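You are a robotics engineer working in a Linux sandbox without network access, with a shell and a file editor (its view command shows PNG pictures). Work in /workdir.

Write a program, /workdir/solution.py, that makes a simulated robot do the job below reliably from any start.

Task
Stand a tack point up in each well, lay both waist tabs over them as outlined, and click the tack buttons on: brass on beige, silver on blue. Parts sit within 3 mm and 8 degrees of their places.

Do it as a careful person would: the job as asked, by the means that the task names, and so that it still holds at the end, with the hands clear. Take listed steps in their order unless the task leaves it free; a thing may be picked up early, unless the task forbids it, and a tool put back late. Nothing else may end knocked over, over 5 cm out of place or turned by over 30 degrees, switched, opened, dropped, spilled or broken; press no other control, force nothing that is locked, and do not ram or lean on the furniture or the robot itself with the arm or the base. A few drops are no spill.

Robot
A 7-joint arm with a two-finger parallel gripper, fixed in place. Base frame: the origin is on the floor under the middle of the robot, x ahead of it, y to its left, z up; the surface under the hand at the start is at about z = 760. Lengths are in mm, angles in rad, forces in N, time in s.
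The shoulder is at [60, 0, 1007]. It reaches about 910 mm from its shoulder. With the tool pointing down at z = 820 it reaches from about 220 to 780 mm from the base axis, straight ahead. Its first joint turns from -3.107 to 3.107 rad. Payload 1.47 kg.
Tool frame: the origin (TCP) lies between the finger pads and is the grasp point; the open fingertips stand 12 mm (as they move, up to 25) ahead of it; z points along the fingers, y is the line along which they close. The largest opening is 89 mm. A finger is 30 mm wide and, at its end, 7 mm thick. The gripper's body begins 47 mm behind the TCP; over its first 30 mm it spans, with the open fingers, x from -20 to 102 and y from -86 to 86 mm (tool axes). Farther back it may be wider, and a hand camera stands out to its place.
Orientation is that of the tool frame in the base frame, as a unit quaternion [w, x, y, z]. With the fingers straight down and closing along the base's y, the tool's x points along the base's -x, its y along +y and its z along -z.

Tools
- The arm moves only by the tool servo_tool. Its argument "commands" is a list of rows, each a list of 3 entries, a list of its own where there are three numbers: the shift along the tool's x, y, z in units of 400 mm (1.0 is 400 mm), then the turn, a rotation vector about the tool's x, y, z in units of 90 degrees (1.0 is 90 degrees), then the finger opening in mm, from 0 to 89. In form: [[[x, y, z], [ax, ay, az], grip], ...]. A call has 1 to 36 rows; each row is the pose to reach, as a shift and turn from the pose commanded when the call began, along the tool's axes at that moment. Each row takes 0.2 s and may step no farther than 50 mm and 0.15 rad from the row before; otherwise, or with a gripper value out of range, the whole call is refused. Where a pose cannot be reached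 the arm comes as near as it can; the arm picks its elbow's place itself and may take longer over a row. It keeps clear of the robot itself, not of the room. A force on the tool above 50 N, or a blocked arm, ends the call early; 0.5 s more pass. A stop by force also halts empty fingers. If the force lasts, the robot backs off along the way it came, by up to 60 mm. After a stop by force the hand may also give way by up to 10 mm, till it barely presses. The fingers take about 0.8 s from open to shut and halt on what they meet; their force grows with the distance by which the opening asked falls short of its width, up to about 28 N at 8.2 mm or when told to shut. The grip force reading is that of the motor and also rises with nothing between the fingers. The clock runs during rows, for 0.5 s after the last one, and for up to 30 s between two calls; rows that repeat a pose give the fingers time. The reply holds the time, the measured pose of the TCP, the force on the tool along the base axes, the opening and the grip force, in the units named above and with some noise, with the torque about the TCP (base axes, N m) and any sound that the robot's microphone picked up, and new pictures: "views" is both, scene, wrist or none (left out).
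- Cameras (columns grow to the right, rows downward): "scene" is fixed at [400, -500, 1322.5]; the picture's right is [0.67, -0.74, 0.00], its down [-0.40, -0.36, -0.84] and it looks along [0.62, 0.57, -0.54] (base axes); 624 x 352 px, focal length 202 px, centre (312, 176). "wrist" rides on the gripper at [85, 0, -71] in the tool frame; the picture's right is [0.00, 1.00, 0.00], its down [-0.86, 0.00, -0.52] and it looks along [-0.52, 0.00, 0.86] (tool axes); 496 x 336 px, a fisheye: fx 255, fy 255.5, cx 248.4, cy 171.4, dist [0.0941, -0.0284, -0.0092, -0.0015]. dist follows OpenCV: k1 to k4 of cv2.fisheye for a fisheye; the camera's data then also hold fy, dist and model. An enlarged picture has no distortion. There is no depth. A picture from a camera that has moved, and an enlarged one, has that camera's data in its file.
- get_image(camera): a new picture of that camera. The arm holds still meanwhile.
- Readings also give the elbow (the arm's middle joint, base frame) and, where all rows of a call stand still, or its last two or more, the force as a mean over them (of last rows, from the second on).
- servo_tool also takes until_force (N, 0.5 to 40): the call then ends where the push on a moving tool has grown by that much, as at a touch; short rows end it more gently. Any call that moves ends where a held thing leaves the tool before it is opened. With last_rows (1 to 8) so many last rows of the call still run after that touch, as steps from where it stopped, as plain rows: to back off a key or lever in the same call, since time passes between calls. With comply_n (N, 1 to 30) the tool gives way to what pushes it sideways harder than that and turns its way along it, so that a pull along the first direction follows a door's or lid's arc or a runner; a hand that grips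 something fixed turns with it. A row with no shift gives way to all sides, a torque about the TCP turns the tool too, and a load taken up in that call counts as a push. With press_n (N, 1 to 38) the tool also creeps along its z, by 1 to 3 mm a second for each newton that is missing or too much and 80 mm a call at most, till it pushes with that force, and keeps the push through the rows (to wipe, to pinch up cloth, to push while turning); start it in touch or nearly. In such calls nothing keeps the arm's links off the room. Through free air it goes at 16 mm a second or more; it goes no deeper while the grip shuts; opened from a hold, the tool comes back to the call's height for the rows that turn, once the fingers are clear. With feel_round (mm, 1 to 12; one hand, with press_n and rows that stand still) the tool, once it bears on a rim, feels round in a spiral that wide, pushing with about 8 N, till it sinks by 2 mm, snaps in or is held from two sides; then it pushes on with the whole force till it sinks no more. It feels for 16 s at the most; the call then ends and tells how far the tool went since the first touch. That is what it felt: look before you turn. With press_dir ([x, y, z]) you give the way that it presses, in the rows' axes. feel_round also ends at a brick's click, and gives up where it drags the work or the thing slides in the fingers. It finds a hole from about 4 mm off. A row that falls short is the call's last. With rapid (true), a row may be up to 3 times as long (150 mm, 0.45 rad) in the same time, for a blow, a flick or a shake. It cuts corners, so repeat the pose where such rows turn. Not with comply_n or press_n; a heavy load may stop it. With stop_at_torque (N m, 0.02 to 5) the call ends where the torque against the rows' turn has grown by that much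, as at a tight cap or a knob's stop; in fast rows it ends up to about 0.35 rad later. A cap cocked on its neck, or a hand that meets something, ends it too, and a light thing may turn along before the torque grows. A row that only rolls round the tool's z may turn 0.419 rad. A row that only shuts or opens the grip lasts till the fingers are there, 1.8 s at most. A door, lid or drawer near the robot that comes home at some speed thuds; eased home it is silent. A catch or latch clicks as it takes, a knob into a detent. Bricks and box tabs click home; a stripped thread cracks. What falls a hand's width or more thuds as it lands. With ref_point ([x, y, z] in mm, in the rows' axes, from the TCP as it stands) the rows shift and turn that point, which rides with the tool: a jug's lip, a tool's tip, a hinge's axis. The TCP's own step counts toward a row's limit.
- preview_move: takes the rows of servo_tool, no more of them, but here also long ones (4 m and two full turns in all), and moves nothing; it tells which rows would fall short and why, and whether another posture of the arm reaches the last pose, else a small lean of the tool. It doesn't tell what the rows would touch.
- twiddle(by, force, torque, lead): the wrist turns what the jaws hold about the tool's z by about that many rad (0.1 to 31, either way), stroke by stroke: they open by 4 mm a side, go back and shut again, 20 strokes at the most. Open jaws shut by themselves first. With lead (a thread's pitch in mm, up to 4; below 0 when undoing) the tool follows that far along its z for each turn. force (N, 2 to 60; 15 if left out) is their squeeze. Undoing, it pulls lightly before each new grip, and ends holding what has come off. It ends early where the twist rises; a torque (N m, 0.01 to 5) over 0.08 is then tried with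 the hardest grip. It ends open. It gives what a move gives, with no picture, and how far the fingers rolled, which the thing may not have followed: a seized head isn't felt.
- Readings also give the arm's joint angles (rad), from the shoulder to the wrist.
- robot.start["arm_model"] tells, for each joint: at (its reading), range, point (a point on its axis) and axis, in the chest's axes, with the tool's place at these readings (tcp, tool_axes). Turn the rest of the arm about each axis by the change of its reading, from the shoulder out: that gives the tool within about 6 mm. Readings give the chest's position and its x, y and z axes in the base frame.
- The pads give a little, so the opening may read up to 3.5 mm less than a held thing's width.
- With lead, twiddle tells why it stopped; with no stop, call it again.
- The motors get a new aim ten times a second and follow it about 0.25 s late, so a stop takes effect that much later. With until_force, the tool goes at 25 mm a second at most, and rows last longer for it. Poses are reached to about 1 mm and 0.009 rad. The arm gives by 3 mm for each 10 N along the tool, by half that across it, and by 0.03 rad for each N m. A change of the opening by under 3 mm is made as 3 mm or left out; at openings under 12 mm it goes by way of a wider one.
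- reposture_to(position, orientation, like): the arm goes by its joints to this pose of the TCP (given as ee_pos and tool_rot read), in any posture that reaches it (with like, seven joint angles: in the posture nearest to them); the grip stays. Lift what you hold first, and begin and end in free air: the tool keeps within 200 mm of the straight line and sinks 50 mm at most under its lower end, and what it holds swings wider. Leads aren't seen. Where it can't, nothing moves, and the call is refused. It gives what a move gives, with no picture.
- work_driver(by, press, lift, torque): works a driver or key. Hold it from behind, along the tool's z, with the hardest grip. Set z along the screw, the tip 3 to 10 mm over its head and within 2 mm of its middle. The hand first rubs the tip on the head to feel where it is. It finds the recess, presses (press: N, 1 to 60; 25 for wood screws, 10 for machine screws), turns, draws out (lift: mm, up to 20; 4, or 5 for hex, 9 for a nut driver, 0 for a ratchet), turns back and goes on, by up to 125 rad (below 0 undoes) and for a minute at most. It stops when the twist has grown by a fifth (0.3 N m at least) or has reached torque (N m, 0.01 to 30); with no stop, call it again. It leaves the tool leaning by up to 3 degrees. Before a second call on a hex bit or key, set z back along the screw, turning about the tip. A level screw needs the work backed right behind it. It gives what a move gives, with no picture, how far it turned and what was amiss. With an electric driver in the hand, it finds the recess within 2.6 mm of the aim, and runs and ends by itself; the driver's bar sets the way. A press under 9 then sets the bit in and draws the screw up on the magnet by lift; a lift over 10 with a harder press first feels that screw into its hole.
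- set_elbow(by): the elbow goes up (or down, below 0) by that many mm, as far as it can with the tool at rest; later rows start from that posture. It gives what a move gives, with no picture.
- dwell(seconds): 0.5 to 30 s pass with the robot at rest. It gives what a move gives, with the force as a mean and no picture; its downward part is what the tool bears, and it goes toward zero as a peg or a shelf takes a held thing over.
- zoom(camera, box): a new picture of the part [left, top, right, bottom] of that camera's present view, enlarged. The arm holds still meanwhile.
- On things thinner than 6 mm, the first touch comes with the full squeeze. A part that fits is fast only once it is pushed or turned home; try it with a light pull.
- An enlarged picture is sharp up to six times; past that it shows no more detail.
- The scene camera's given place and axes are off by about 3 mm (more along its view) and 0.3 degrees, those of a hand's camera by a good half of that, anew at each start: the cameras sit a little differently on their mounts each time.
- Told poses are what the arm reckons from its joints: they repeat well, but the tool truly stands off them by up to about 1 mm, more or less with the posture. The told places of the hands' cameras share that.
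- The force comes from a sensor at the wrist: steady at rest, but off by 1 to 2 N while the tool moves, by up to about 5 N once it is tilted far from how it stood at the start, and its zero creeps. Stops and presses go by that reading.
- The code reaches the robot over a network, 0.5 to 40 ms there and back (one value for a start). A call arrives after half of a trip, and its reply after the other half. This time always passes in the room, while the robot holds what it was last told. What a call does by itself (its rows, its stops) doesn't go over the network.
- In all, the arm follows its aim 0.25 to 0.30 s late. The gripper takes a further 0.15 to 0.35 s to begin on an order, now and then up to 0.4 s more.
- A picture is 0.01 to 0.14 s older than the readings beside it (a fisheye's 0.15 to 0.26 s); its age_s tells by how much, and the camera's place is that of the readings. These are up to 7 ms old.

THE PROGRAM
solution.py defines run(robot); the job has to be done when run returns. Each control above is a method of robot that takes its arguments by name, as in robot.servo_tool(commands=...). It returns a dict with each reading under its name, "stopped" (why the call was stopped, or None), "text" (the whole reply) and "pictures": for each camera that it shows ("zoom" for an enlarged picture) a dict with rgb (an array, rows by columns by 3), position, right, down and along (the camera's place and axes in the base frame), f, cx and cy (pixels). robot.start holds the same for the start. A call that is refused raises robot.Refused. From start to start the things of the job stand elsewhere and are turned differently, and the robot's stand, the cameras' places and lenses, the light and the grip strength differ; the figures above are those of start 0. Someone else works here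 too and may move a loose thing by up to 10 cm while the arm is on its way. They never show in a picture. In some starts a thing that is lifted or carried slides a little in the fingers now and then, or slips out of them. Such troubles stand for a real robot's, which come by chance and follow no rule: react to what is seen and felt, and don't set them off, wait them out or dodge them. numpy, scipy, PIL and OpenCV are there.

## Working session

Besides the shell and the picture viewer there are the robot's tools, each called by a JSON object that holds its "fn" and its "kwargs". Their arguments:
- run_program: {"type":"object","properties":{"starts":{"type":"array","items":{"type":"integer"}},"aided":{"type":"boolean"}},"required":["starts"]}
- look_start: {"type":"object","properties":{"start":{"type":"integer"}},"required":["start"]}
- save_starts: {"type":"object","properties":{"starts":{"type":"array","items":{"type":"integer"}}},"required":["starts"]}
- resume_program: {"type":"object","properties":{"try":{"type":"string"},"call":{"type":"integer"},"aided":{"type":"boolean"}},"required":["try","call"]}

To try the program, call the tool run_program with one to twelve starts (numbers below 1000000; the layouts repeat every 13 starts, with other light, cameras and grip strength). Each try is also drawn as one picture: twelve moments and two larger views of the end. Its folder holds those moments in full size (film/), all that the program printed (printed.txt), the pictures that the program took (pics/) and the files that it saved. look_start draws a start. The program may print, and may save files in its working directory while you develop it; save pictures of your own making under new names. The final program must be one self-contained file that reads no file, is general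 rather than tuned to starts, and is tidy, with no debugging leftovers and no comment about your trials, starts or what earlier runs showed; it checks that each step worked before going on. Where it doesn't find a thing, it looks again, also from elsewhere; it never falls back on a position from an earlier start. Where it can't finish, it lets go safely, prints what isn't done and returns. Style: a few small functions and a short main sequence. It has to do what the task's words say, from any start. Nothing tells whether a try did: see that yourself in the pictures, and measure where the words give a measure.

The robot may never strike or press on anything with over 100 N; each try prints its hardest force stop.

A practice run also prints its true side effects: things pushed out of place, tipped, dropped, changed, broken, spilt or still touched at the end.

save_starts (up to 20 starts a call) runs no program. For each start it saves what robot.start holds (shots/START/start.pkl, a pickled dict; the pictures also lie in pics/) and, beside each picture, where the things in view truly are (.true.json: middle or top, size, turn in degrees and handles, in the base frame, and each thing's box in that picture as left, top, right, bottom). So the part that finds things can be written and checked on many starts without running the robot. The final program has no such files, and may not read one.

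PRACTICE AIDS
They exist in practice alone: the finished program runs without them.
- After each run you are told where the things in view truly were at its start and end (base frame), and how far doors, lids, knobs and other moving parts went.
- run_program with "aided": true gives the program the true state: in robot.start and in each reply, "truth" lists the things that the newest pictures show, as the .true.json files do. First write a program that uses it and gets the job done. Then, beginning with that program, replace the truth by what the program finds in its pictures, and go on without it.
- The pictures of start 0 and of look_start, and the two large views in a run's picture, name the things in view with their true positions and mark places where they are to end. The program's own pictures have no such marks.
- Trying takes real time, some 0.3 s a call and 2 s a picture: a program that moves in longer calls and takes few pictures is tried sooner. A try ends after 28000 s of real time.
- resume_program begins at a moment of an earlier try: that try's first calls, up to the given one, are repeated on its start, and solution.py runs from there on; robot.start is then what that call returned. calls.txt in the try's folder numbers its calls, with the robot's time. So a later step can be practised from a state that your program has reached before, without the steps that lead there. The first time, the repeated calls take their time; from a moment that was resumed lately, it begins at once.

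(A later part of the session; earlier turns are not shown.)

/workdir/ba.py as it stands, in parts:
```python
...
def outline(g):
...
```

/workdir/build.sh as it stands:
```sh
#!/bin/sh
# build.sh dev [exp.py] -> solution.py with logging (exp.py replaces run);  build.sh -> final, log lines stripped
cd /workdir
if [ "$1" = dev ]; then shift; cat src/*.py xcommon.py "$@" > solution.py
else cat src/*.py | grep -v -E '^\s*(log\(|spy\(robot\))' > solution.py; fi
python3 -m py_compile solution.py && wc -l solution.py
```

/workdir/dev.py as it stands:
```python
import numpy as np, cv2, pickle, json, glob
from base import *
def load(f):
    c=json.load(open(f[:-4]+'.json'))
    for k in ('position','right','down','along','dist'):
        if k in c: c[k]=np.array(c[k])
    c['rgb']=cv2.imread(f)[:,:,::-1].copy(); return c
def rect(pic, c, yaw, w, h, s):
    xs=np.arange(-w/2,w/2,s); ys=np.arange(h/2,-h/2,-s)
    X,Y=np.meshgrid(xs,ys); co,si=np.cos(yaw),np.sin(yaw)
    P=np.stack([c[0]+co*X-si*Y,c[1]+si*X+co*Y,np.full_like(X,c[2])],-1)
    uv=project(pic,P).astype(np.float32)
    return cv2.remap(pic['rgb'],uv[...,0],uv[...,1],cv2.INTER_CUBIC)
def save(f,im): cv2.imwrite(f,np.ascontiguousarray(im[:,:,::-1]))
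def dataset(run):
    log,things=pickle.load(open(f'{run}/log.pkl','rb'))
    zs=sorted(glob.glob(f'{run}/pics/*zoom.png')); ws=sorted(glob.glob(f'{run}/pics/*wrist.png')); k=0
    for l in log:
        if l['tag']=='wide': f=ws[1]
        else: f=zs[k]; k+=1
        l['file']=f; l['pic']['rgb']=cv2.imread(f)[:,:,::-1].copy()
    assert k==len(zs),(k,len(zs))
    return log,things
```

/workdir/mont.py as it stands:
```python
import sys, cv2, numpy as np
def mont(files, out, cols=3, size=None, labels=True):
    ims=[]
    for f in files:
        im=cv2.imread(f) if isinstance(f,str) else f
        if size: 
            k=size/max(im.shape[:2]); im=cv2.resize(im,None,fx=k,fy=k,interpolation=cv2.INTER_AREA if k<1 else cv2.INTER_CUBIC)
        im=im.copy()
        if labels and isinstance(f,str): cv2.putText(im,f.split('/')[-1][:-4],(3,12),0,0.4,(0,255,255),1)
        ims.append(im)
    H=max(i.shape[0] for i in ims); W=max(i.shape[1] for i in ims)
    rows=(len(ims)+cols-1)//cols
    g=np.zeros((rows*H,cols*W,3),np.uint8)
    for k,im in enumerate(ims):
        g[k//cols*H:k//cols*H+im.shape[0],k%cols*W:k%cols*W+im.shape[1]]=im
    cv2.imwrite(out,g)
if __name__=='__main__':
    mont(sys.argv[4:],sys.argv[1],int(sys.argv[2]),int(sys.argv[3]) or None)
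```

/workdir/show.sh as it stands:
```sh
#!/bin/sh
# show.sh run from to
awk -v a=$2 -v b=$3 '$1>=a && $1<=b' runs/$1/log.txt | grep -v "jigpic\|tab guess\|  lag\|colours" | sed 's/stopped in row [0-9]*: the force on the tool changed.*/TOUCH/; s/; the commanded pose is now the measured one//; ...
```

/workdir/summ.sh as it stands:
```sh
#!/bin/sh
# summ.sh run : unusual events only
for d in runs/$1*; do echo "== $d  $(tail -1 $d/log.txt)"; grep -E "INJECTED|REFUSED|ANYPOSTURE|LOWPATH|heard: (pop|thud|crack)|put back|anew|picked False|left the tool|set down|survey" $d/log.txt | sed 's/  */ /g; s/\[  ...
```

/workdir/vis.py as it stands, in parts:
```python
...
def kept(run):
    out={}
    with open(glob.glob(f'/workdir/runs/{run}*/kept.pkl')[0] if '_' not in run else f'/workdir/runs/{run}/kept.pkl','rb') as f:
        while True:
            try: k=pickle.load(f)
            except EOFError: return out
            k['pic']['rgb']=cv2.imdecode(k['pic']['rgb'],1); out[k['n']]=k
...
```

{"fn": "run_program", "kwargs": {"starts": [77,78,79,80,81]}}

```text
start 77: the program ran to its end; ended at 1938 s after 1222 calls; force stops 0; side effects: none; picture: runs/048_start77/film.png
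truly, at the start (base frame, mm): button jig middle [259.0, 464.0, 766.0], turned 131.0 degrees; beige waist tab middle [180.0, 595.0, 774.0], turned 29.0 degrees; copper tack middle [307.0, 558.0, 767.0], turned 127.0 degrees; copper tack middle [362.0, 237.0, 767.0], turned 23.0 degrees; copper tack middle [304.0, 315.0, 767.0], turned -57.0 degrees; blue waist tab middle [145.0, 658.0, 774.0], turned 29.0 degrees; copper tack middle [458.0, 351.0, 773.0], turned 41.0 degrees; copper tack middle [425.0, 237.0, 767.0], turned 166.0 degrees; copper tack middle [323.0, 281.0, 767.0], turned -46.0 degrees; brass tack button middle [391.0, 213.0, 765.0], turned 139.0 degrees; brass tack button middle [389.0, 349.0, 771.0], turned -36.0 degrees; brass tack button middle [505.0, 467.0, 765.0], turned 114.0 degrees; silver tack button middle [413.0, 529.0, 765.0], turned 32.0 degrees; silver tack button middle [559.0, 439.0, 768.0], turned 101.0 degrees; silver tack button middle [336.0, 347.0, 771.0], turned -91.0 degrees; green button board middle [414.0, 365.0, 763.0], turned -45.0 degrees
truly, at the end (base frame, mm): button jig middle [259.0, 465.0, 766.0], turned 131.0 degrees; beige waist tab middle [284.0, 486.0, 775.0], turned 131.0 degrees; blue waist tab middle [232.0, 442.0, 775.0], turned 131.0 degrees; brass tack button middle [257.0, 518.0, 783.0], turned 77.0 degrees; brass tack button middle [319.0, 447.0, 783.0], turned -127.0 degrees; brass tack button middle [293.0, 477.0, 783.0], turned -16.0 degrees; silver tack button middle [241.0, 433.0, 783.0], turned -60.0 degrees; silver tack button middle [205.0, 474.0, 783.0], turned 151.0 degrees; silver tack button middle [267.0, 402.0, 783.0], turned 149.0 degrees; tab rest middle [159.0, 625.0, 766.0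], turned -61.0 degrees; denim patch middle [350.0, 658.0, 763.0], its own corners [[297.0, 643.0, 761.0], [361.0, 614.0, 761.0], [401.0, 672.0, 761.0], [339.0, 701.0, 761.0]], 100% lying open; green button board middle [414.0, 365.0, 763.0], turned -45.0 degrees; twill facing strip middle [456.0, 636.0, 763.0], its own corners [[357.0, 594.0, 761.0], [396.0, 552.0, 761.0], [550.0, 681.0, 766.0], [513.0, 723.0, 761.0]], 100% lying open; twill pocket piece middle [282.0, 772.0, 761.0], its own corners [[184.0, 767.0, 761.0], [277.0, 681.0, 761.0], [375.0, 775.0, 761.0], [283.0, 862.0, 761.0]], 100% lying open; empty bobbin middle [408.0, 741.0, 770.0], turned -45.0 degrees; pencil middle [544.0, 474.0, 764.0], turned -51.0 degrees
truly, parts that move: sliders drawer slides from 0 (shut) to 110 (open) mm: 0 at the start, 0 to 0 on the way, 0 at the end; spares drawer slides from 0 (shut) to 110 (open) mm: 0 at the start, 0 to 0 on the way, 0 at the end; thimbles drawer slides from 0 (shut) to 110 (open) mm: 0 at the start, 0 to 0 on the way, 0 at the end; pins drawer slides from 0 (shut) to 110 (open) mm: 0 at the start, 0 to 0 on the way, 0 at the end

start 78: the program ran to its end; ended at 1197 s after 775 calls; force stops 0; side effects: none; picture: runs/048_start78/film.png
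truly, at the start (base frame, mm): button jig middle [365.0, 531.0, 766.0], turned -45.0 degrees; beige waist tab middle [260.0, 611.0, 774.0], turned 49.0 degrees; copper tack middle [312.0, 360.0, 767.0], turned -88.0 degrees; blue waist tab middle [205.0, 658.0, 774.0], turned 49.0 degrees; copper tack middle [243.0, 519.0, 767.0], turned -32.0 degrees; brass tack button middle [360.0, 355.0, 765.0], turned -33.0 degrees; brass tack button middle [525.0, 266.0, 765.0], turned 95.0 degrees; brass tack button middle [397.0, 287.0, 765.0], turned 72.0 degrees; silver tack button middle [276.0, 403.0, 765.0], turned -72.0 degrees; silver tack button middle [185.0, 508.0, 765.0], turned 15.0 degrees; silver tack button middle [339.0, 422.0, 765.0], turned 0.0 degrees; tab rest middle [230.0, 632.0, 766.0], turned -41.0 degrees
truly, at the end (base frame, mm): button jig middle [365.0, 531.0, 766.0], turned -45.0 degrees; beige waist tab middle [342.0, 504.0, 775.0], turned -45.0 degrees; blue waist tab middle [390.0, 552.0, 775.0], turned -45.0 degrees; brass tack button middle [370.0, 477.0, 783.0], turned -138.0 degrees; brass tack button middle [332.0, 515.0, 783.0], turned 9.0 degrees; brass tack button middle [304.0, 544.0, 783.0], turned 37.0 degrees; silver tack button middle [353.0, 591.0, 783.0], turned -128.0 degrees; silver tack button middle [418.0, 525.0, 783.0], turned 88.0 degrees; silver tack button middle [381.0, 563.0, 783.0], turned -36.0 degrees; denim patch middle [421.0, 658.0, 763.0], its own corners [[368.0, 643.0, 761.0], [432.0, 614.0, 761.0], [471.0, 672.0, 761.0], [409.0, 700.0, 761.0]], 100% lying open; twill facing strip middle [527.0, 635.0, 763.0], its own corners [[428.0, 594.0, 761.0], [467.0, 552.0, 761.0], [621.0, 680.0, 766.0], [584.0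, 722.0, 761.0]], 100% lying open; green button board middle [485.0, 365.0, 763.0], turned -45.0 degrees; pencil middle [615.0, 474.0, 764.0], turned -51.0 degrees; tab rest middle [230.0, 632.0, 766.0], turned -41.0 degrees; empty bobbin middle [479.0, 740.0, 770.0], turned -45.0 degrees; black bobbin middle [514.0, 730.0, 770.0], turned -45.0 degrees
truly, parts that move: sliders drawer slides from 0 (shut) to 110 (open) mm: 0 at the start, 0 to 0 on the way, 0 at the end

start 79: the program ran to its end; ended at 1202 s after 783 calls; force stops 0; side effects: none; picture: runs/048_start79/film.png
truly, at the start (base frame, mm): button jig middle [345.0, 491.0, 766.0], turned -47.0 degrees; beige waist tab middle [243.0, 584.0, 774.0], turned 49.0 degrees; copper tack middle [324.0, 326.0, 767.0], turned 54.0 degrees; copper tack middle [480.0, 536.0, 767.0], turned 52.0 degrees; copper tack middle [247.0, 420.0, 767.0], turned 34.0 degrees; blue waist tab middle [188.0, 631.0, 774.0], turned 49.0 degrees; copper tack middle [219.0, 442.0, 767.0], turned 69.0 degrees; copper tack middle [451.0, 204.0, 767.0], turned -83.0 degrees; copper tack middle [160.0, 435.0, 767.0], turned -172.0 degrees; brass tack button middle [515.0, 376.0, 771.0], turned 106.0 degrees; brass tack button middle [481.0, 238.0, 765.0], turned -163.0 degrees; brass tack button middle [591.0, 383.0, 768.0], turned 11.0 degrees; silver tack button middle [272.0, 383.0, 765.0], turned -147.0 degrees; silver tack button middle [513.0, 275.0, 765.0], turned -128.0 degrees; silver tack button middle [329.0, 277.0, 765.0], turned -112.0 degrees; green button board middle [450.0, 330.0, 763.0], turned -45.0 degrees
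truly, at the end (base frame, mm): button jig middle [345.0, 491.0, 766.0], turned -47.0 degrees; beige waist tab middle [321.0, 465.0, 775.0], turned -47.0 degrees; blue waist tab middle [371.0, 511.0, 775.0], turned -47.0 degrees; brass tack button middle [285.0, 505.0, 783.0], turned -25.0 degrees; brass tack button middle [312.0, 476.0, 783.0], turned 117.0 degrees; brass tack button middle [348.0, 437.0, 783.0], turned -38.0 degrees; silver tack button middle [398.0, 483.0, 783.0], turned 137.0 degrees; silver tack button middle [362.0, 522.0, 783.0], turned 144.0 degrees; silver tack button middle [334.0, 552.0, 783.0], turned -130.0 degrees; denim patch middle [386.0, 623.0, 763.0], its own corners [[333.0, 608.0, 761.0], [396.0, 579.0, 761.0], [436.0, 637.0, 761.0], [374.0, 665.0, 761.0]], 100% lying open; twill facing strip middle [492.0, 600.0, 763.0], its own corners [[393.0, 559.0, 761.0], [431.0, 517.0, 761.0], [585.0, 645.0, 766.0], [548.0, 687.0, 761.0]], 100% lying open; green button board middle [450.0, 330.0, 763.0], turned -45.0 degrees; pencil middle [564.0, 428.0, 764.0], turned -49.0 degrees; tab rest middle [213.0, 604.0, 766.0], turned -41.0 degrees; empty bobbin middle [443.0, 705.0, 770.0], turned -45.0 degrees; black bobbin middle [478.0, 695.0, 770.0], turned -45.0 degrees
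truly, parts that move: sliders drawer slides from 0 (shut) to 110 (open) mm: 0 at the start, 0 to 0 on the way, 0 at the end; spares drawer slides from 0 (shut) to 110 (open) mm: 0 at the start, 0 to 0 on the way, 0 at the end; thimbles drawer slides from 0 (shut) to 110 (open) mm: 0 at the start, 0 to 0 on the way, 0 at the end

start 80: the program ran to its end; ended at 1228 s after 800 calls; force stops 0; side effects: none; picture: runs/048_start80/film.png
truly, at the start (base frame, mm): button jig middle [337.0, 563.0, 766.0], turned -40.0 degrees; beige waist tab middle [196.0, 620.0, 774.0], turned 47.0 degrees; copper tack middle [300.0, 385.0, 767.0], turned 21.0 degrees; copper tack middle [318.0, 356.0, 767.0], turned -120.0 degrees; copper tack middle [418.0, 410.0, 773.0], turned 14.0 degrees; blue waist tab middle [143.0, 669.0, 774.0], turned 47.0 degrees; copper tack middle [337.0, 404.0, 767.0], turned -162.0 degrees; copper tack middle [192.0, 493.0, 767.0], turned -104.0 degrees; copper tack middle [560.0, 363.0, 767.0], turned -31.0 degrees; brass tack button middle [250.0, 445.0, 765.0], turned -69.0 degrees; brass tack button middle [313.0, 441.0, 765.0], turned 140.0 degrees; brass tack button middle [539.0, 484.0, 765.0], turned 169.0 degrees; silver tack button middle [458.0, 584.0, 765.0], turned -75.0 degrees; silver tack button middle [636.0, 487.0, 765.0], turned 125.0 degrees; silver tack button middle [384.0, 291.0, 765.0], turned -55.0 degrees; green button board middle [450.0, 400.0, 763.0], turned -45.0 degrees
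truly, at the end (base frame, mm): button jig middle [337.0, 563.0, 766.0], turned -40.0 degrees; beige waist tab middle [316.0, 535.0, 775.0], turned -39.0 degrees; blue waist tab middle [359.0, 586.0, 775.0], turned -40.0 degrees; brass tack button middle [275.0, 570.0, 783.0], turned -137.0 degrees; brass tack button middle [306.0, 544.0, 783.0], turned 72.0 degrees; brass tack button middle [347.0, 510.0, 783.0], turned 54.0 degrees; silver tack button middle [391.0, 562.0, 783.0], turned -166.0 degrees; silver tack button middle [349.0, 596.0, 783.0], turned -58.0 degrees; silver tack button middle [318.0, 622.0, 783.0], turned -94.0 degrees; denim patch middle [385.0, 693.0, 763.0], its own corners [[333.0, 678.0, 761.0], [396.0, 650.0, 761.0], [436.0, 708.0, 761.0], [374.0, 736.0, 761.0]], 100% lying open; twill facing strip middle [491.0, 671.0, 763.0], its own corners [[393.0, 630.0, 761.0], [431.0, 587.0, 761.0], [585.0, 716.0, 766.0], [548.0, 758.0, 761.0]], 100% lying open; green button board middle [450.0, 400.0, 763.0], turned -45.0 degrees; pencil middle [579.0, 509.0, 764.0], turned -51.0 degrees; empty bobbin middle [443.0, 776.0, 770.0], turned -45.0 degrees; black bobbin middle [478.0, 766.0, 770.0], turned -45.0 degrees; bobbin dish middle [459.0, 771.0, 769.0], turned -45.0 degrees
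truly, parts that move: sliders drawer slides from 0 (shut) to 110 (open) mm: 0 at the start, 0 to 0 on the way, 0 at the end; spares drawer slides from 0 (shut) to 110 (open) mm: 0 at the start, 0 to 0 on the way, 0 at the end; pins drawer slides from 0 (shut) to 110 (open) mm: 0 at the start, 0 to 0 on the way, 0 at the end

start 81: the program ran to its end; ended at 1202 s after 755 calls; force stops 0; side effects: none; picture: runs/048_start81/film.png
truly, at the start (base frame, mm): button jig middle [407.0, 404.0, 766.0], turned -50.0 degrees; beige waist tab middle [291.0, 479.0, 774.0], turned 46.0 degrees; copper tack middle [529.0, 341.0, 773.0], turned -11.0 degrees; blue waist tab middle [239.0, 528.0, 774.0], turned 46.0 degrees; copper tack middle [329.0, 287.0, 767.0], turned -29.0 degrees; brass tack button middle [572.0, 381.0, 765.0], turned -117.0 degrees; brass tack button middle [619.0, 329.0, 765.0], turned -166.0 degrees; brass tack button middle [380.0, 242.0, 765.0], turned -111.0 degrees; silver tack button middle [620.0, 222.0, 765.0], turned 126.0 degrees; silver tack button middle [412.0, 172.0, 765.0], turned -134.0 degrees; silver tack button middle [533.0, 419.0, 765.0], turned 124.0 degrees; green button board middle [520.0, 259.0, 763.0], turned -45.0 degrees
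truly, at the end (base frame, mm): button jig middle [407.0, 404.0, 766.0], turned -50.0 degrees; beige waist tab middle [381.0, 379.0, 775.0], turned -50.0 degrees; blue waist tab middle [401.0, 455.0, 782.0], turned -56.0 degrees; copper tack middle [371.0, 499.0, 779.0], turned -21.0 degrees; copper tack middle [394.0, 465.0, 782.0], turned -107.0 degrees; copper tack middle [441.0, 419.0, 777.0], turned 29.0 degrees; brass tack button middle [373.0, 391.0, 783.0], turned 151.0 degrees; brass tack button middle [408.0, 350.0, 783.0], turned 53.0 degrees; brass tack button middle [347.0, 421.0, 783.0], turned -106.0 degrees; silver tack button middle [620.0, 222.0, 765.0], turned 126.0 degrees; silver tack button middle [413.0, 173.0, 765.0], turned -135.0 degrees; silver tack button middle [533.0, 419.0, 765.0], turned 124.0 degrees; green button board middle [520.0, 259.0, 763.0], turned -45.0 degrees; tab rest middle [263.0, 501.0, 766.0], turned -44.0 degrees; pencil middle [652.0, 370.0, 764.0], turned -51.0 degrees; denim patch middle [456.0, 552.0, 763.0], its own corners [[403.0, 537.0, 761.0], [467.0, 508.0, 761.0], [507.0, 566.0, 761.0], [445.0, 595.0, 761.0]], 100% lying open
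truly, parts that move: spares drawer slides from 0 (shut) to 110 (open) mm: 0 at the start, 0 to 0 on the way, 0 at the end; sliders drawer slides from 0 (shut) to 110 (open) mm: 0 at the start, 0 to 0 on the way, 0 at the end
Stopped: the jig was not found. Not done: silver button 1, silver button 2, silver button 3, the last check of brass button 1, the last check of brass button 2, the last check of brass button 3, the last check of silver button 1, the last check of silver button 2, the last check of silver button 3.
```

```bash
cd /workdir; ./summ.sh 048; grep -h " rest " runs/048_start*/log.txt; grep -n "=====" runs/048_start81/log.txt
```

```text
== runs/048_start77  1220 1938 end
   picked:  1061
   put:  581 682
   survey:  69 1151
   REFUSED:  1032 1033
   ANYPOSTURE:  1034
   set:  153 351 468 1038
== runs/048_start78   775 1197 end
   survey:  72
   set:  151
== runs/048_start79   783 1202 end
   survey:  69
   set:  562
== runs/048_start80   800 1228 end
   survey:  69
   set:  643 676
== runs/048_start81   739 1202 end
   put:  729
   survey:  69
   jig:  701
   REFUSED:  144 723 723 723 723 723 723 723 723 723 723 723 723 723 723 726
   ANYPOSTURE:  724
   set:  150 380
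 642 1002 rest [ 0.45 -0.02  2.38] [0.1, -0.5, 2.4] 36.00 
 743 1161 rest [-0.07  0.13  2.41] [0.5, -0.7, 2.9] 36.00 
 398  620 rest [-0.01  0.28  0.45] [0.2, -0.5, 2.2] 36.00 
 445  692 rest [-0.    0.06  0.5 ] [0.1, -0.2, 2.1] 36.00 
 343  511 rest [-0.06  0.57  1.81] [0.4, 0.0, 1.6] 35.90 
 390  582 rest [ 0.22 -0.02  0.97] [-0.2, -0.4, 1.6] 35.90 
 353  521 rest [0.06 0.31 1.27] [-0.1, 0.2, 2.5] 36.00 
 400  593 rest [0.12 0.64 1.34] [0.5, 0.4, 2.2] 36.00 
 459  736 rest [-0.18  0.27  1.85] [-0.3, -1.1, 2.8] 36.00 
 506  808 rest [0.18 0.29 1.66] [-0.3, -1.0, 2.5] 36.00 
3:  24   41 ===== tack 1 of the beige row
24: 104  147 ===== tack 2 of the beige row
56: 188  290 ===== tack 3 of the beige row
77: 236  371 ===== tack 1 of the blue row
98: 285  456 ===== tack 2 of the blue row
118: 325  512 ===== tack 3 of the blue row
153: 419  672 ===== the beige tab
173: 466  740 ===== the blue tab
193: 513  813 ===== brass button 1
220: 564  893 ===== brass button 2
245: 614  974 ===== brass button 3
271: 666 1062 ===== silver button 1
```

View /workdir/runs/048_start81/film.png

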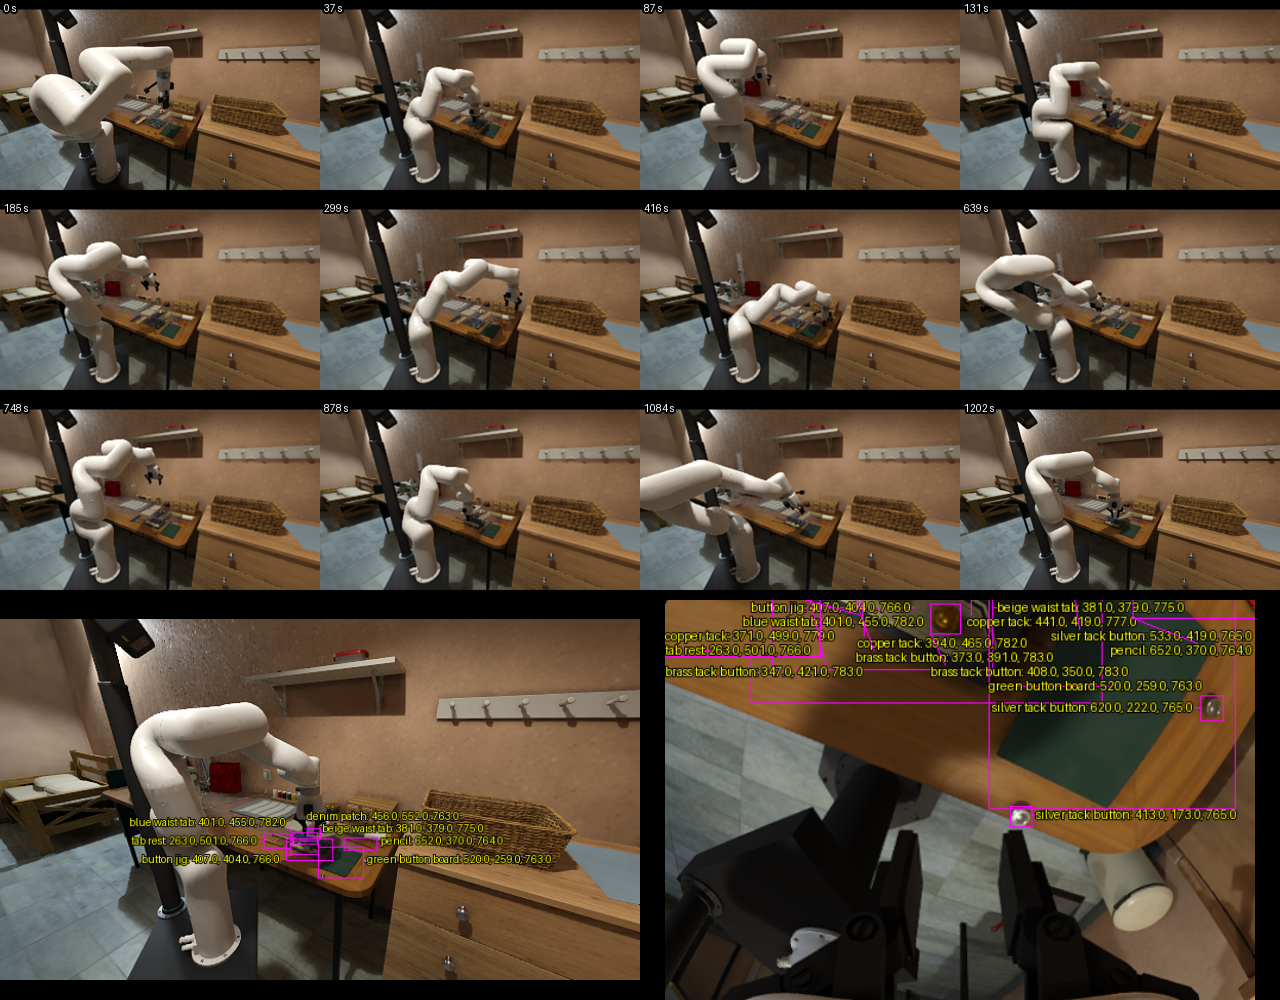

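```bash
cd /workdir; ./show.sh 048_start81 490 520; echo ...; ./show.sh 048_start81 640 740 | grep -v REFUSED; grep REFUSED runs/048_start81/log.txt | tail -3; cat vis.py picsat.py
```

```text
 490 785 lower [0.41 0.58 -0.25] 
 491 787 shut 36.00 [-0.1, -0.4, -0.1]
 496 794 upright 15 -inf 0.82 [0.2 1.19 0. ] #43
 497 794 upright 15 -inf 0.87 [-0.39 1.38 0. ] #44
 498 794 upright 15 -inf 0.86 [-0.27 0.89 0. ] #45
 499 794 tab in hand 0.66 [2.82 0.09 19. ] [3.14 -0.36 19.01] [-0.16 -0.32 -0.15] 
 505 806 lower [0.08 0.29 1.66] TOUCH
 506 808 rest [0.18 0.29 1.66] [-0.3, -1.0, 2.5] 36.00 
 510 813 covered 0.63 #47
 511 813 upright 8 -inf 0.89 [0.5 0.82 0. ] #48
 512 813 upright 8 -inf 0.92 [-0.14 1.06 0. ] #49
 513 813 upright 8 -inf 0.96 [-0.1 0.67 0. ] #50
 513 813 ===== brass button 1
 516 817 jig 0.89 0.61 [-0.22 0.4 ] -0.00
 517 817 upright 11 -inf 0.10 [4.26 -3.68 0. ] #52
 517 817 try brass button 1.00 [380.98 242.31]
...
 641 1018 shut 18.70 [0.3, -0.5, 0.1]
 643 1022 picked True 18.70
 646 1027 jig 0.85 0.36 [-2.43 -1.3 ] -0.01
 647 1027 upright 8 -inf 0.80 [-0.67 -0.39 0. ] #69
 648 1027 upright 11 -inf 0.83 [1.79 0.14 0. ] #70
 648 1027 in hand [-11.44 -0.3 26.07] [-9.99 0.75 26.07] [-11.44 0.76 27.56]
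 650 1034 lower [0.41 0.74 1.28] TOUCH
 656 1041 jig 0.65 0.49 [-0.41 -0.09] 0.02
 657 1041 upright 11 -inf 0.90 [-1.24 -0.18 0. ] #72
 660 1048 lower [0.29 0.58 1.19] TOUCH
 661 1051 press 15 [-1.3, -2.3, 14.6] [1.49 1.58 0.29] 0 None
 662 1054 press 22 [-1.5, -2.5, 21.9] [1.29 1.48 -0.01] 0 None
 663 1057 heard: snap
 663 1057 press 30 [-2.7, -3.2, 31.6] [1.09 1.18 -0.81] 1 None
 666 1062 ===== silver button 1
 669 1066 jig 0.55 0.45 [0.13 0.43] 0.06
 670 1066 upright 11 -inf 0.13 [4.47 -1.21 0. ] #74
 670 1066 try silver button 0.85 [411.24 173.66]
 681 1081 identify 0.48 0.87 silver button [412.47 172.48 765.26] 2.46 [0.05 0.04] 
 682 1081 grasp 0.85 0.16 w 18.90 pitch 0.00 rel 0.00 left 0.00 roll -0.75 [-11. 0. 23.15]
 688 1097 near 0.80 [0.45 0.25 0. ] 
 690 1102 lower [0.02 0.33 -0.45] 
 691 1103 shut 18.70 [0.1, -1.2, 0.2]
 693 1107 picked True 18.70
 696 1110 jig 0.46 0.38 [-0.56 -2.87] 0.29
 701 1116 jig anew 0.54 [405.24 405.03 773.25 5.42 0. 0. ]
 724 1157 ANYPOSTURE [1.37 0.39 1.08 1.33 -0.42 1.28 0.23]
 729 1173 put back [416.7 183.4 788.7]
 735 1195 lower [0.1 0.6 -0.1] TOUCH
 739 1202 end
 723 1157   REFUSED reposture_to no way there; nothing moved [-0.12 -0.5  -0.01  2.19 -0.    0.91  0.  ] [ 504.  -57. 1150.] [-291.  505. 1149.] [-0.15, 0.457, 0.873, 0.078] 0.00
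 723 1157   REFUSED reposture_to no way there; nothing moved [-0.12 -0.5  -0.01  2.19 -0.    0.91  0.  ] [ 504.  -57. 1150.] [-291.  505. 1149.] [-0.15, 0.457, 0.873, 0.078] 0.00
 726 1165   REFUSED reposture_to no way there; nothing moved [ 1.37  0.39  1.08  1.33 -0.42  1.28  0.23] [-290.  505. 1149.] [ 443. -247. 1150.] [0.076, 0.924, -0.273, 0.256] 0.00
import glob as _g
log=lambda *a: None
truth=lambda *a: ""
for _f in sorted(_g.glob('/workdir/src/[a-y]_*.py')): exec(compile(open(_f).read(),_f,'exec'))
import pickle, json, glob, time, sys
from dev import dataset, load, save, rect
from mont import mont
np.set_printoptions(suppress=True,precision=2,linewidth=170)
def overlay(model,pose,pic,half=16,size=240,col=(0,255,0)):
    P=pose[:3]; u,v=project(pic,P); k=half*pic['f']/((P-pic['position'])@pic['along']); s=k/(size/2)
    im=cv2.warpAffine(pic['rgb'],np.array([[s,0,u-k],[0,s,v-k]]),(size,size),flags=cv2.INTER_CUBIC|cv2.WARP_INVERSE_MAP)[:,:,::-1].copy()
    if model is not None:
        p,t,seen=model(pose,pic['position'])
        for q in (project(pic,p[seen])-[u-k,v-k])/s:
            x,y=int(round(q[0])),int(round(q[1]))
            if 0<=x<size and 0<=y<size: im[y,x]=col
    return im
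keep=lambda *a: ''
def kept(run):
    out={}
    with open(glob.glob(f'/workdir/runs/{run}*/kept.pkl')[0] if '_' not in run else f'/workdir/runs/{run}/kept.pkl','rb') as f:
        while True:
            try: k=pickle.load(f)
            except EOFError: return out
            k['pic']['rgb']=cv2.imdecode(k['pic']['rgb'],1); out[k['n']]=k
import re
_mounts={}
def pics_between(run,a,b,tag='zoom'):
    if run not in _mounts:
        with open(f'/workdir/runs/{run}/kept.pkl','rb') as f: pic=pickle.load(f)['pic']
        A=np.c_[pic['right'],pic['down'],pic['along']]
        m=np.r_[(pic['position']-pic['tcp'])@A,Rotation.from_matrix(pic['told'].T@A).as_rotvec()]
        l=[l for l in open(f'/workdir/runs/{run}/log.txt') if ' cal [' in l][-1]
        _mounts[run]=m,m[:3]-np.array(l.split('[')[1].split(']')[0].split(),float)
    m,told_mount=_mounts[run]; out=[]
    for n in range(a,b+1):
        for f in glob.glob(f'/workdir/runs/{run}/pics/{n:03d}_{tag}.png'):
            p=load(f); told=np.c_[p['right'],p['down'],p['along']]
            out.append(mounted(dict(p,tcp=p['position']-told@told_mount,told=told),m))
    return out
# picsat.py run x y z [max] -> v/a.png : the run's zoom pictures centred near that point
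from vis import *
run=sys.argv[1]; P=np.array(list(map(float,sys.argv[2:5]))); n=int(sys.argv[5]) if len(sys.argv)>5 else 6; skip=int(sys.argv[6]) if len(sys.argv)>6 else 0
ims=[]
for f in sorted(glob.glob(f'runs/{run}/pics/*_zoom.json'),key=lambda f:int(f.split('/')[-1].split('_')[0])):
    c={k:np.array(v) for k,v in json.load(open(f)).items()}
    d=P-c['position']
    if np.linalg.norm(np.cross(d,c['along']))<12:
        if skip: skip-=1; continue
        im=cv2.resize(cv2.imread(f[:-4]+'png'),(400,400)); cv2.putText(im,f.split('/')[-1][:4],(4,16),0,.5,(0,255,0)); ims.append(im)
        if len(ims)==n: break
while len(ims)%3: ims.append(ims[0]*0)
cv2.imwrite('v/a.png',np.vstack([np.hstack(ims[i:i+3]) for i in range(0,len(ims),3)]))
```

```bash
cd /workdir; ./show.sh 048_start81 513 640 | grep -E "jig|=====|lower|press|upright"; cat > t_a.py <<'E'
from vis import *
K=kept('048_start81')
ims=[]
for n,k in K.items():
    if k['call']>=510 and len(k['data'])==1 and np.ndim(k['data'][0])==1 and len(k['data'][0])==6:
        im=cv2.resize(k['pic']['rgb'][:,:,::-1],(400,300)).copy(); cv2.putText(im,'%d'%k['call'],(4,16),0,.6,(0,255,0),2); ims.append(im)
ims=ims[-9:]
while len(ims)%3: ims.append(ims[0]*0)
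cv2.imwrite('v/a.png',np.vstack([np.hstack(ims[i:i+3]) for i in range(0,len(ims),3)]))
E
python3 t_a.py
```

```text
 513 813 upright 8 -inf 0.96 [-0.1 0.67 0. ] #50
 513 813 ===== brass button 1
 516 817 jig 0.89 0.61 [-0.22 0.4 ] -0.00
 517 817 upright 11 -inf 0.10 [4.26 -3.68 0. ] #52
 537 849 lower [-0.07 -1.29 0.7 ] 
 543 856 jig 0.89 0.62 [0.07 0.62] 0.03
 545 856 upright 8 -inf 0.77 [0.37 0.44 0. ] #55
 546 856 upright 11 -inf 0.81 [0.44 -2.02 0. ] #56
 548 863 lower [0.42 -0.02 0.39] TOUCH
 554 870 jig 0.92 0.63 [-0.22 -0.11] -0.03
 555 870 upright 11 -inf 0.89 [0.49 0.44 0. ] #58
 558 878 lower [0.25 -0.34 1.29] TOUCH
 559 881 press 15 [-1.3, -2.6, 14.9] [0.05 0.06 0.49] 0 None
 560 884 press 22 [-1.5, -3.3, 22.1] [-0.15 -0.04 0.19] 0 None
 561 887 press 30 [-1.7, -1.7, 28.9] [-0.45 -0.34 -0.61] 1 None
 564 893 ===== brass button 2
 567 896 jig 0.89 0.60 [0.09 -0.21] -0.05
 568 896 upright 11 -inf 0.11 [-1.03 1.37 0. ] #60
 589 932 lower [0.06 0.19 -0. ] 
 595 941 jig 0.88 0.59 [0.4 -0.18] -0.02
 596 941 upright 8 -inf 0.79 [0.03 -0.48 0. ] #62
 597 941 upright 11 -inf 0.79 [1.5 -0.19 0. ] #63
 599 948 lower [0.92 1. 1.42] TOUCH
 605 956 jig 0.90 0.63 [0.4 -0.21] -0.03
 606 956 upright 11 -inf 0.90 [-0.49 0.04 0. ] #65
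 609 962 lower [0.62 0.61 1.39] TOUCH
 610 966 press 15 [-0.9, -2.0, 13.3] [1.32 1.21 0.19] 0 None
 611 969 press 22 [-1.0, -1.9, 20.6] [0.52 1.31 -0.81] 1 None
 614 974 ===== brass button 3
 617 977 jig 0.85 0.34 [-2.7 -1.45] -0.00
 618 977 upright 11 -inf 0.10 [3.51 -4.65 0. ] #67
 639 1016 lower [-0.29 0.23 1.94] TOUCH
```

View /workdir/v/a.png

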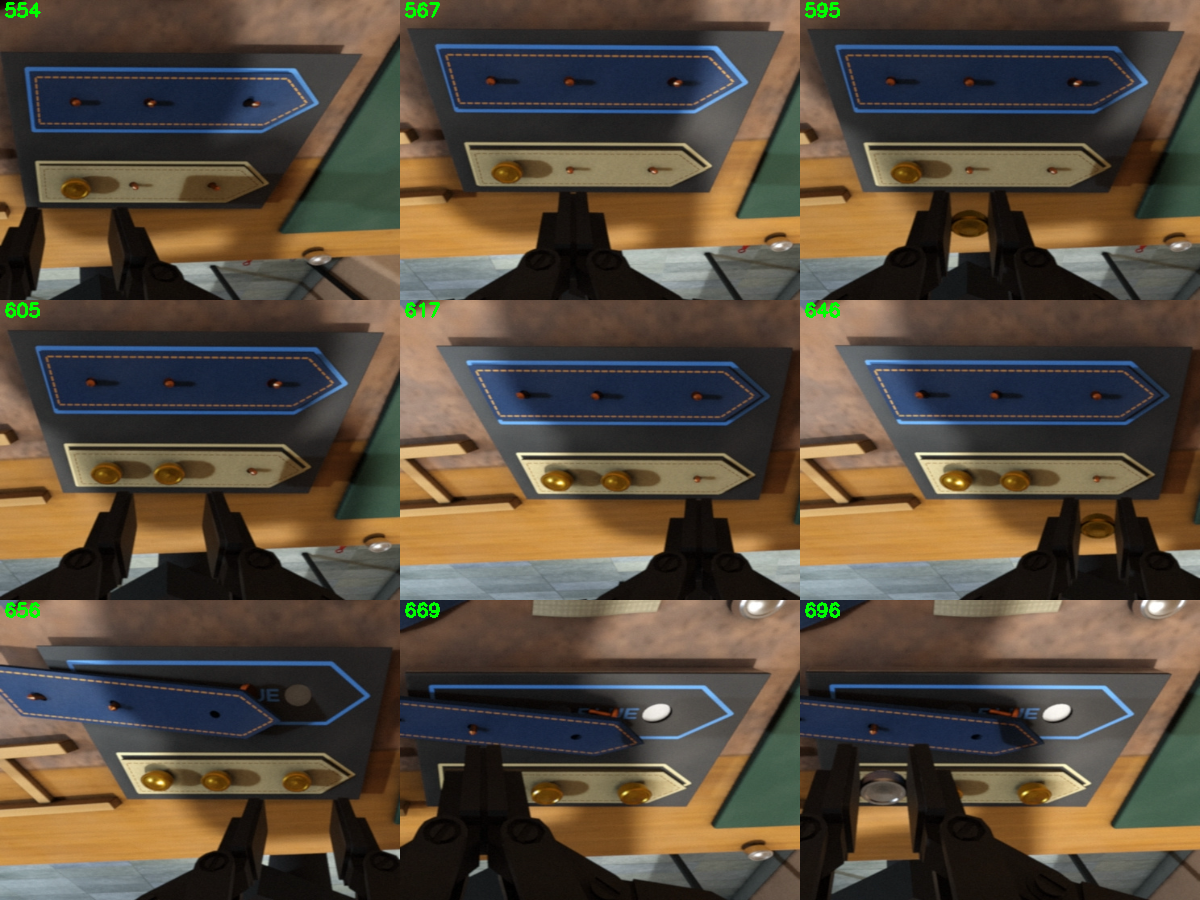

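```bash
cd /workdir; sed -n 644,660p runs/048_start81/calls.txt | cut -c1-220; ls runs/048_start81; cat expS.py
```

```text
644 1025.2 s reposture_to
645 1026.7 s dwell
646 1026.7 s zoom
647 1026.9 s zoom
648 1027.0 s zoom
649 1029.4 s servo_tool
650 1033.5 s servo_tool
651 1035.5 s servo_tool
652 1037.0 s servo_tool
653 1038.2 s servo_tool
654 1039.2 s reposture_to
655 1040.7 s dwell
656 1040.7 s zoom
657 1040.9 s zoom
658 1042.7 s servo_tool
659 1045.1 s servo_tool
660 1047.5 s servo_tool
calls.txt
film
film.png
kept.pkl
log.txt
pics
printed.txt
solution.py

# dev harness: resume with a known calibration, keyed by the robot's time
CAL = {1478: ([-0.0615, -34.1545, -104.9781, -0.0019, 0.0011, 0.0008], [366.1013, 531.7697, 773.3419, 5.49, 0.0, 0.0], 'the beige tab'),
       732: ([0.171, -36.5188, -103.9375, -0.0017, -0.0012, 0.0003], [346.2175, 490.9455, 773.4533, 5.4582, 0.0, 0.0], 'the blue tab'),
       873: ([0.7831, -37.4829, -104.0166, 0.0029, 0.0003, 0.0041], [212.8994, 524.6091, 773.1435, 5.4927, 0.0, 0.0], 'the beige tab'),
       1168: ([0.0326, -36.1229, -105.4194, 0.0003, 0.0005, 0.0014], [406.1537, 430.0675, 773.1677, 5.4611, 0.0, 0.0], 'the beige tab')}
STOP = None
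def run(robot):
    r = robot.dwell(seconds=0.5); r['pictures'] = robot.get_image(camera='wrist')['pictures']
    robot.start = r; spy(robot)
    bench = Bench(Arm(robot)); arm = bench.arm; DEV.update(arm=arm)
    mount, jig, first = CAL[min(CAL, key=lambda t: abs(t - r['t']))]
    arm.mount, bench.jig = np.array(mount), np.array(jig)
    tacks = [(f"tack {n + 1} of the {name} row", stand_tack, (x, y)) for name, y in ROWS.items() for n, x in enumerate(WELLS)]
    tabs = [(f"the {name} tab", lay_tab, (name,)) for name in ROWS]
    buttons = [(f"{kind.name} {n + 1}", click_button, (kind, name, x))
               for name, kind in (("beige", BRASS), ("blue", SILVER)) for n, x in enumerate(WELLS)]
    steps = tacks + tabs + buttons + [(f"the last check of {label}", *rest) for label, *rest in buttons]
    try:
        for label, step, arguments in steps[[s[0] for s in steps].index(first):]:
            if label == STOP: break
            log("=====", label)
            step(bench, *arguments)
    except Unfinished as e: print(e)
    arm.rise(CARRY + 100); log('end')
HOMES = {1478: (260, 611.5, 49.4), 732: (189, 631, 49), 873: (83.3, 650, 50), 1168: (284, 495, 42.9)}
_take = take_tab
def take_tab(bench, pose, home):
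    DEV.setdefault('key', min(CAL, key=lambda t: np.linalg.norm(CAL[t][1][:2] - bench.jig[:2])))
    x, y, yaw = HOMES[DEV['key']]
    return _take(bench, pose, np.array([x, y, 776, np.radians(yaw), 0, 0]) if bench.gap(home[:3]) < 20 else home)
```

```bash
cd /workdir; cat > exp23.py <<'E'

def state(robot, tag):
    r=robot.get_image(camera='wrist')
    T=[t for t in r.get('truth',[]) if ('waist' in t['name'] or 'copper' in t['name'] or 'jig' in t['name'])]
    print(tag, r.get('t'), ' '.join('%s%s/%d'%(t['name'][:4],np.array(t['centre']).round(1).tolist(),t['tilt']) for t in T))
def run(robot):
    Z=[0,0,0]
    def go(d,g,n=2,**k):
        r=robot.servo_tool(commands=[[list(np.array(d)/400),Z,g]]*n,**k); print('   ',r['t'],r['force'],[l for l in r['text'].splitlines() if l.startswith('heard')]); return r
    state(robot,'resumed')
    go(Z,32.9,5); state(robot,'opened')
    for i in range(3):
        go([0,0,-15],32.9,2); state(robot,'up')
    for i in range(3):
        robot.dwell(seconds=2); state(robot,'dwell')
E
./build.sh dev exp23.py
```

```text
1391 solution.py
```

{"fn": "resume_program", "kwargs": {"try": "048_start81", "call": 650, "aided": true}}

```text
start 81: the program ran to its end; ended at 1040 s after 15 calls; force stops 0; side effects: none; picture: runs/049_start81/film.png
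truly, at the start (base frame, mm): button jig middle [407.0, 404.0, 766.0], turned -50.0 degrees; beige waist tab middle [291.0, 479.0, 774.0], turned 46.0 degrees; copper tack middle [529.0, 341.0, 773.0], turned -11.0 degrees; blue waist tab middle [239.0, 528.0, 774.0], turned 46.0 degrees; copper tack middle [329.0, 287.0, 767.0], turned -29.0 degrees; brass tack button middle [572.0, 381.0, 765.0], turned -117.0 degrees; brass tack button middle [619.0, 329.0, 765.0], turned -166.0 degrees; brass tack button middle [380.0, 242.0, 765.0], turned -111.0 degrees; silver tack button middle [620.0, 222.0, 765.0], turned 126.0 degrees; silver tack button middle [412.0, 172.0, 765.0], turned -134.0 degrees; silver tack button middle [533.0, 419.0, 765.0], turned 124.0 degrees; green button board middle [520.0, 259.0, 763.0], turned -45.0 degrees
truly, at the end (base frame, mm): button jig middle [407.0, 404.0, 766.0], turned -50.0 degrees; beige waist tab middle [381.0, 380.0, 775.0], turned -50.0 degrees; blue waist tab middle [434.0, 425.0, 775.0], turned -50.0 degrees; copper tack middle [399.0, 466.0, 777.0], turned -146.0 degrees; copper tack middle [425.0, 435.0, 777.0], turned -38.0 degrees; copper tack middle [461.0, 394.0, 777.0], turned 119.0 degrees; brass tack button middle [373.0, 391.0, 783.0], turned 153.0 degrees; brass tack button middle [408.0, 350.0, 784.0], turned 54.0 degrees; brass tack button middle [347.0, 421.0, 783.0], turned -104.0 degrees; silver tack button middle [620.0, 222.0, 765.0], turned 126.0 degrees; silver tack button middle [412.0, 172.0, 765.0], turned -134.0 degrees; silver tack button middle [533.0, 419.0, 765.0], turned 124.0 degrees; green button board middle [520.0, 259.0, 763.0], turned -45.0 degrees; denim patch middle [456.0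, 552.0, 763.0], its own corners [[403.0, 537.0, 761.0], [467.0, 508.0, 761.0], [507.0, 566.0, 761.0], [445.0, 595.0, 761.0]], 100% lying open; tab rest middle [263.0, 501.0, 766.0], turned -44.0 degrees; twill facing strip middle [562.0, 530.0, 763.0], its own corners [[463.0, 488.0, 761.0], [502.0, 446.0, 761.0], [656.0, 575.0, 766.0], [619.0, 616.0, 761.0]], 100% lying open
truly, parts that move: spares drawer slides from 0 (shut) to 110 (open) mm: 0 at the start, 0 to 0 on the way, 0 at the end; sliders drawer slides from 0 (shut) to 110 (open) mm: 0 at the start, 0 to 0 on the way, 0 at the end
resumed None butt[407.0, 404.0, 766.0]/0 beig[381.0, 380.0, 775.0]/0 blue[434.0, 425.0, 775.0]/0 copp[399.0, 466.0, 777.0]/0 copp[425.0, 435.0, 777.0]/0 copp[461.0, 394.0, 777.0]/0
    1029.0 [0.2, -0.5, 0.0] []
opened None butt[407.0, 404.0, 766.0]/0 beig[381.0, 380.0, 775.0]/0 blue[434.0, 425.0, 775.0]/0 copp[399.0, 466.0, 777.0]/0 copp[425.0, 435.0, 777.0]/0 copp[461.0, 394.0, 777.0]/0
    1030.0 [0.4, -0.6, -0.2] []
up None butt[407.0, 404.0, 766.0]/0 beig[381.0, 380.0, 775.0]/0 blue[434.0, 425.0, 775.0]/0 copp[399.0, 466.0, 777.0]/0 copp[425.0, 435.0, 777.0]/0 copp[461.0, 394.0, 777.0]/0
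    1031.0 [0.3, -0.6, 0.0] []
up None butt[407.0, 404.0, 766.0]/0 beig[381.0, 380.0, 775.0]/0 blue[434.0, 425.0, 775.0]/0 copp[399.0, 466.0, 777.0]/0 copp[425.0, 435.0, 777.0]/0 copp[461.0, 394.0, 777.0]/0
    1032.0 [0.3, -0.7, 0.1] []
up None butt[407.0, 404.0, 766.0]/0 beig[381.0, 380.0, 775.0]/0 blue[434.0, 425.0, 775.0]/0 copp[399.0, 466.0, 777.0]/0 copp[425.0, 435.0, 777.0]/0 copp[461.0, 394.0, 777.0]/0
dwell None butt[407.0, 404.0, 766.0]/0 beig[381.0, 380.0, 775.0]/0 blue[434.0, 425.0, 775.0]/0 copp[399.0, 466.0, 777.0]/0 copp[425.0, 435.0, 777.0]/0 copp[461.0, 394.0, 777.0]/0
dwell None butt[407.0, 404.0, 766.0]/0 beig[381.0, 380.0, 775.0]/0 blue[434.0, 425.0, 775.0]/0 copp[399.0, 466.0, 777.0]/0 copp[425.0, 435.0, 777.0]/0 copp[461.0, 394.0, 777.0]/0
dwell None butt[407.0, 404.0, 766.0]/0 beig[381.0, 380.0, 775.0]/0 blue[434.0, 425.0, 775.0]/0 copp[399.0, 466.0, 777.0]/0 copp[425.0, 435.0, 777.0]/0 copp[461.0, 394.0, 777.0]/0
```

```bash
cd /workdir
cat > exp23.py <<'E'

def state(robot, tag):
    r=robot.get_image(camera='wrist')
    T=[t for t in r.get('truth',[]) if ('waist' in t['name'] or 'copper' in t['name'] or 'jig' in t['name'])]
    print(tag, ' '.join('%s%s/%d'%(t['name'][:4],np.array(t['centre']).round(1).tolist(),t['tilt']) for t in T))
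def run(robot):
    state(robot,'resumed')
E
./build.sh dev exp23.py
```

```text
1383 solution.py
```

{"fn": "resume_program", "kwargs": {"try": "048_start81", "call": 656, "aided": true}}

```text
start 81: the program ran to its end; ended at 1034 s after 1 calls; force stops 0; side effects: none; picture: runs/050_start81/film.png
truly, at the start (base frame, mm): button jig middle [407.0, 404.0, 766.0], turned -50.0 degrees; beige waist tab middle [291.0, 479.0, 774.0], turned 46.0 degrees; copper tack middle [529.0, 341.0, 773.0], turned -11.0 degrees; blue waist tab middle [239.0, 528.0, 774.0], turned 46.0 degrees; copper tack middle [329.0, 287.0, 767.0], turned -29.0 degrees; brass tack button middle [572.0, 381.0, 765.0], turned -117.0 degrees; brass tack button middle [619.0, 329.0, 765.0], turned -166.0 degrees; brass tack button middle [380.0, 242.0, 765.0], turned -111.0 degrees; silver tack button middle [620.0, 222.0, 765.0], turned 126.0 degrees; silver tack button middle [412.0, 172.0, 765.0], turned -134.0 degrees; silver tack button middle [533.0, 419.0, 765.0], turned 124.0 degrees; green button board middle [520.0, 259.0, 763.0], turned -45.0 degrees
truly, at the end (base frame, mm): button jig middle [407.0, 404.0, 766.0], turned -50.0 degrees; beige waist tab middle [381.0, 380.0, 775.0], turned -50.0 degrees; blue waist tab middle [434.0, 425.0, 775.0], turned -50.0 degrees; copper tack middle [399.0, 466.0, 777.0], turned -146.0 degrees; copper tack middle [425.0, 435.0, 777.0], turned -38.0 degrees; copper tack middle [461.0, 394.0, 777.0], turned 119.0 degrees; brass tack button middle [373.0, 391.0, 783.0], turned 153.0 degrees; brass tack button middle [408.0, 350.0, 784.0], turned 54.0 degrees; brass tack button middle [347.0, 421.0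, 783.0], turned -104.0 degrees; silver tack button middle [620.0, 222.0, 765.0], turned 126.0 degrees; silver tack button middle [412.0, 172.0, 765.0], turned -134.0 degrees; silver tack button middle [533.0, 419.0, 765.0], turned 124.0 degrees; green button board middle [520.0, 259.0, 763.0], turned -45.0 degrees; denim patch middle [456.0, 552.0, 763.0], its own corners [[403.0, 537.0, 761.0], [467.0, 508.0, 761.0], [507.0, 566.0, 761.0], [445.0, 595.0, 761.0]], 100% lying open; tab rest middle [263.0, 501.0, 766.0], turned -44.0 degrees; twill facing strip middle [562.0, 530.0, 763.0], its own corners [[463.0, 488.0, 761.0], [502.0, 446.0, 761.0], [656.0, 575.0, 766.0], [619.0, 616.0, 761.0]], 100% lying open
resumed butt[407.0, 404.0, 766.0]/0 beig[381.0, 380.0, 775.0]/0 blue[434.0, 425.0, 775.0]/0 copp[399.0, 466.0, 777.0]/0 copp[425.0, 435.0, 777.0]/0 copp[461.0, 394.0, 777.0]/0
```

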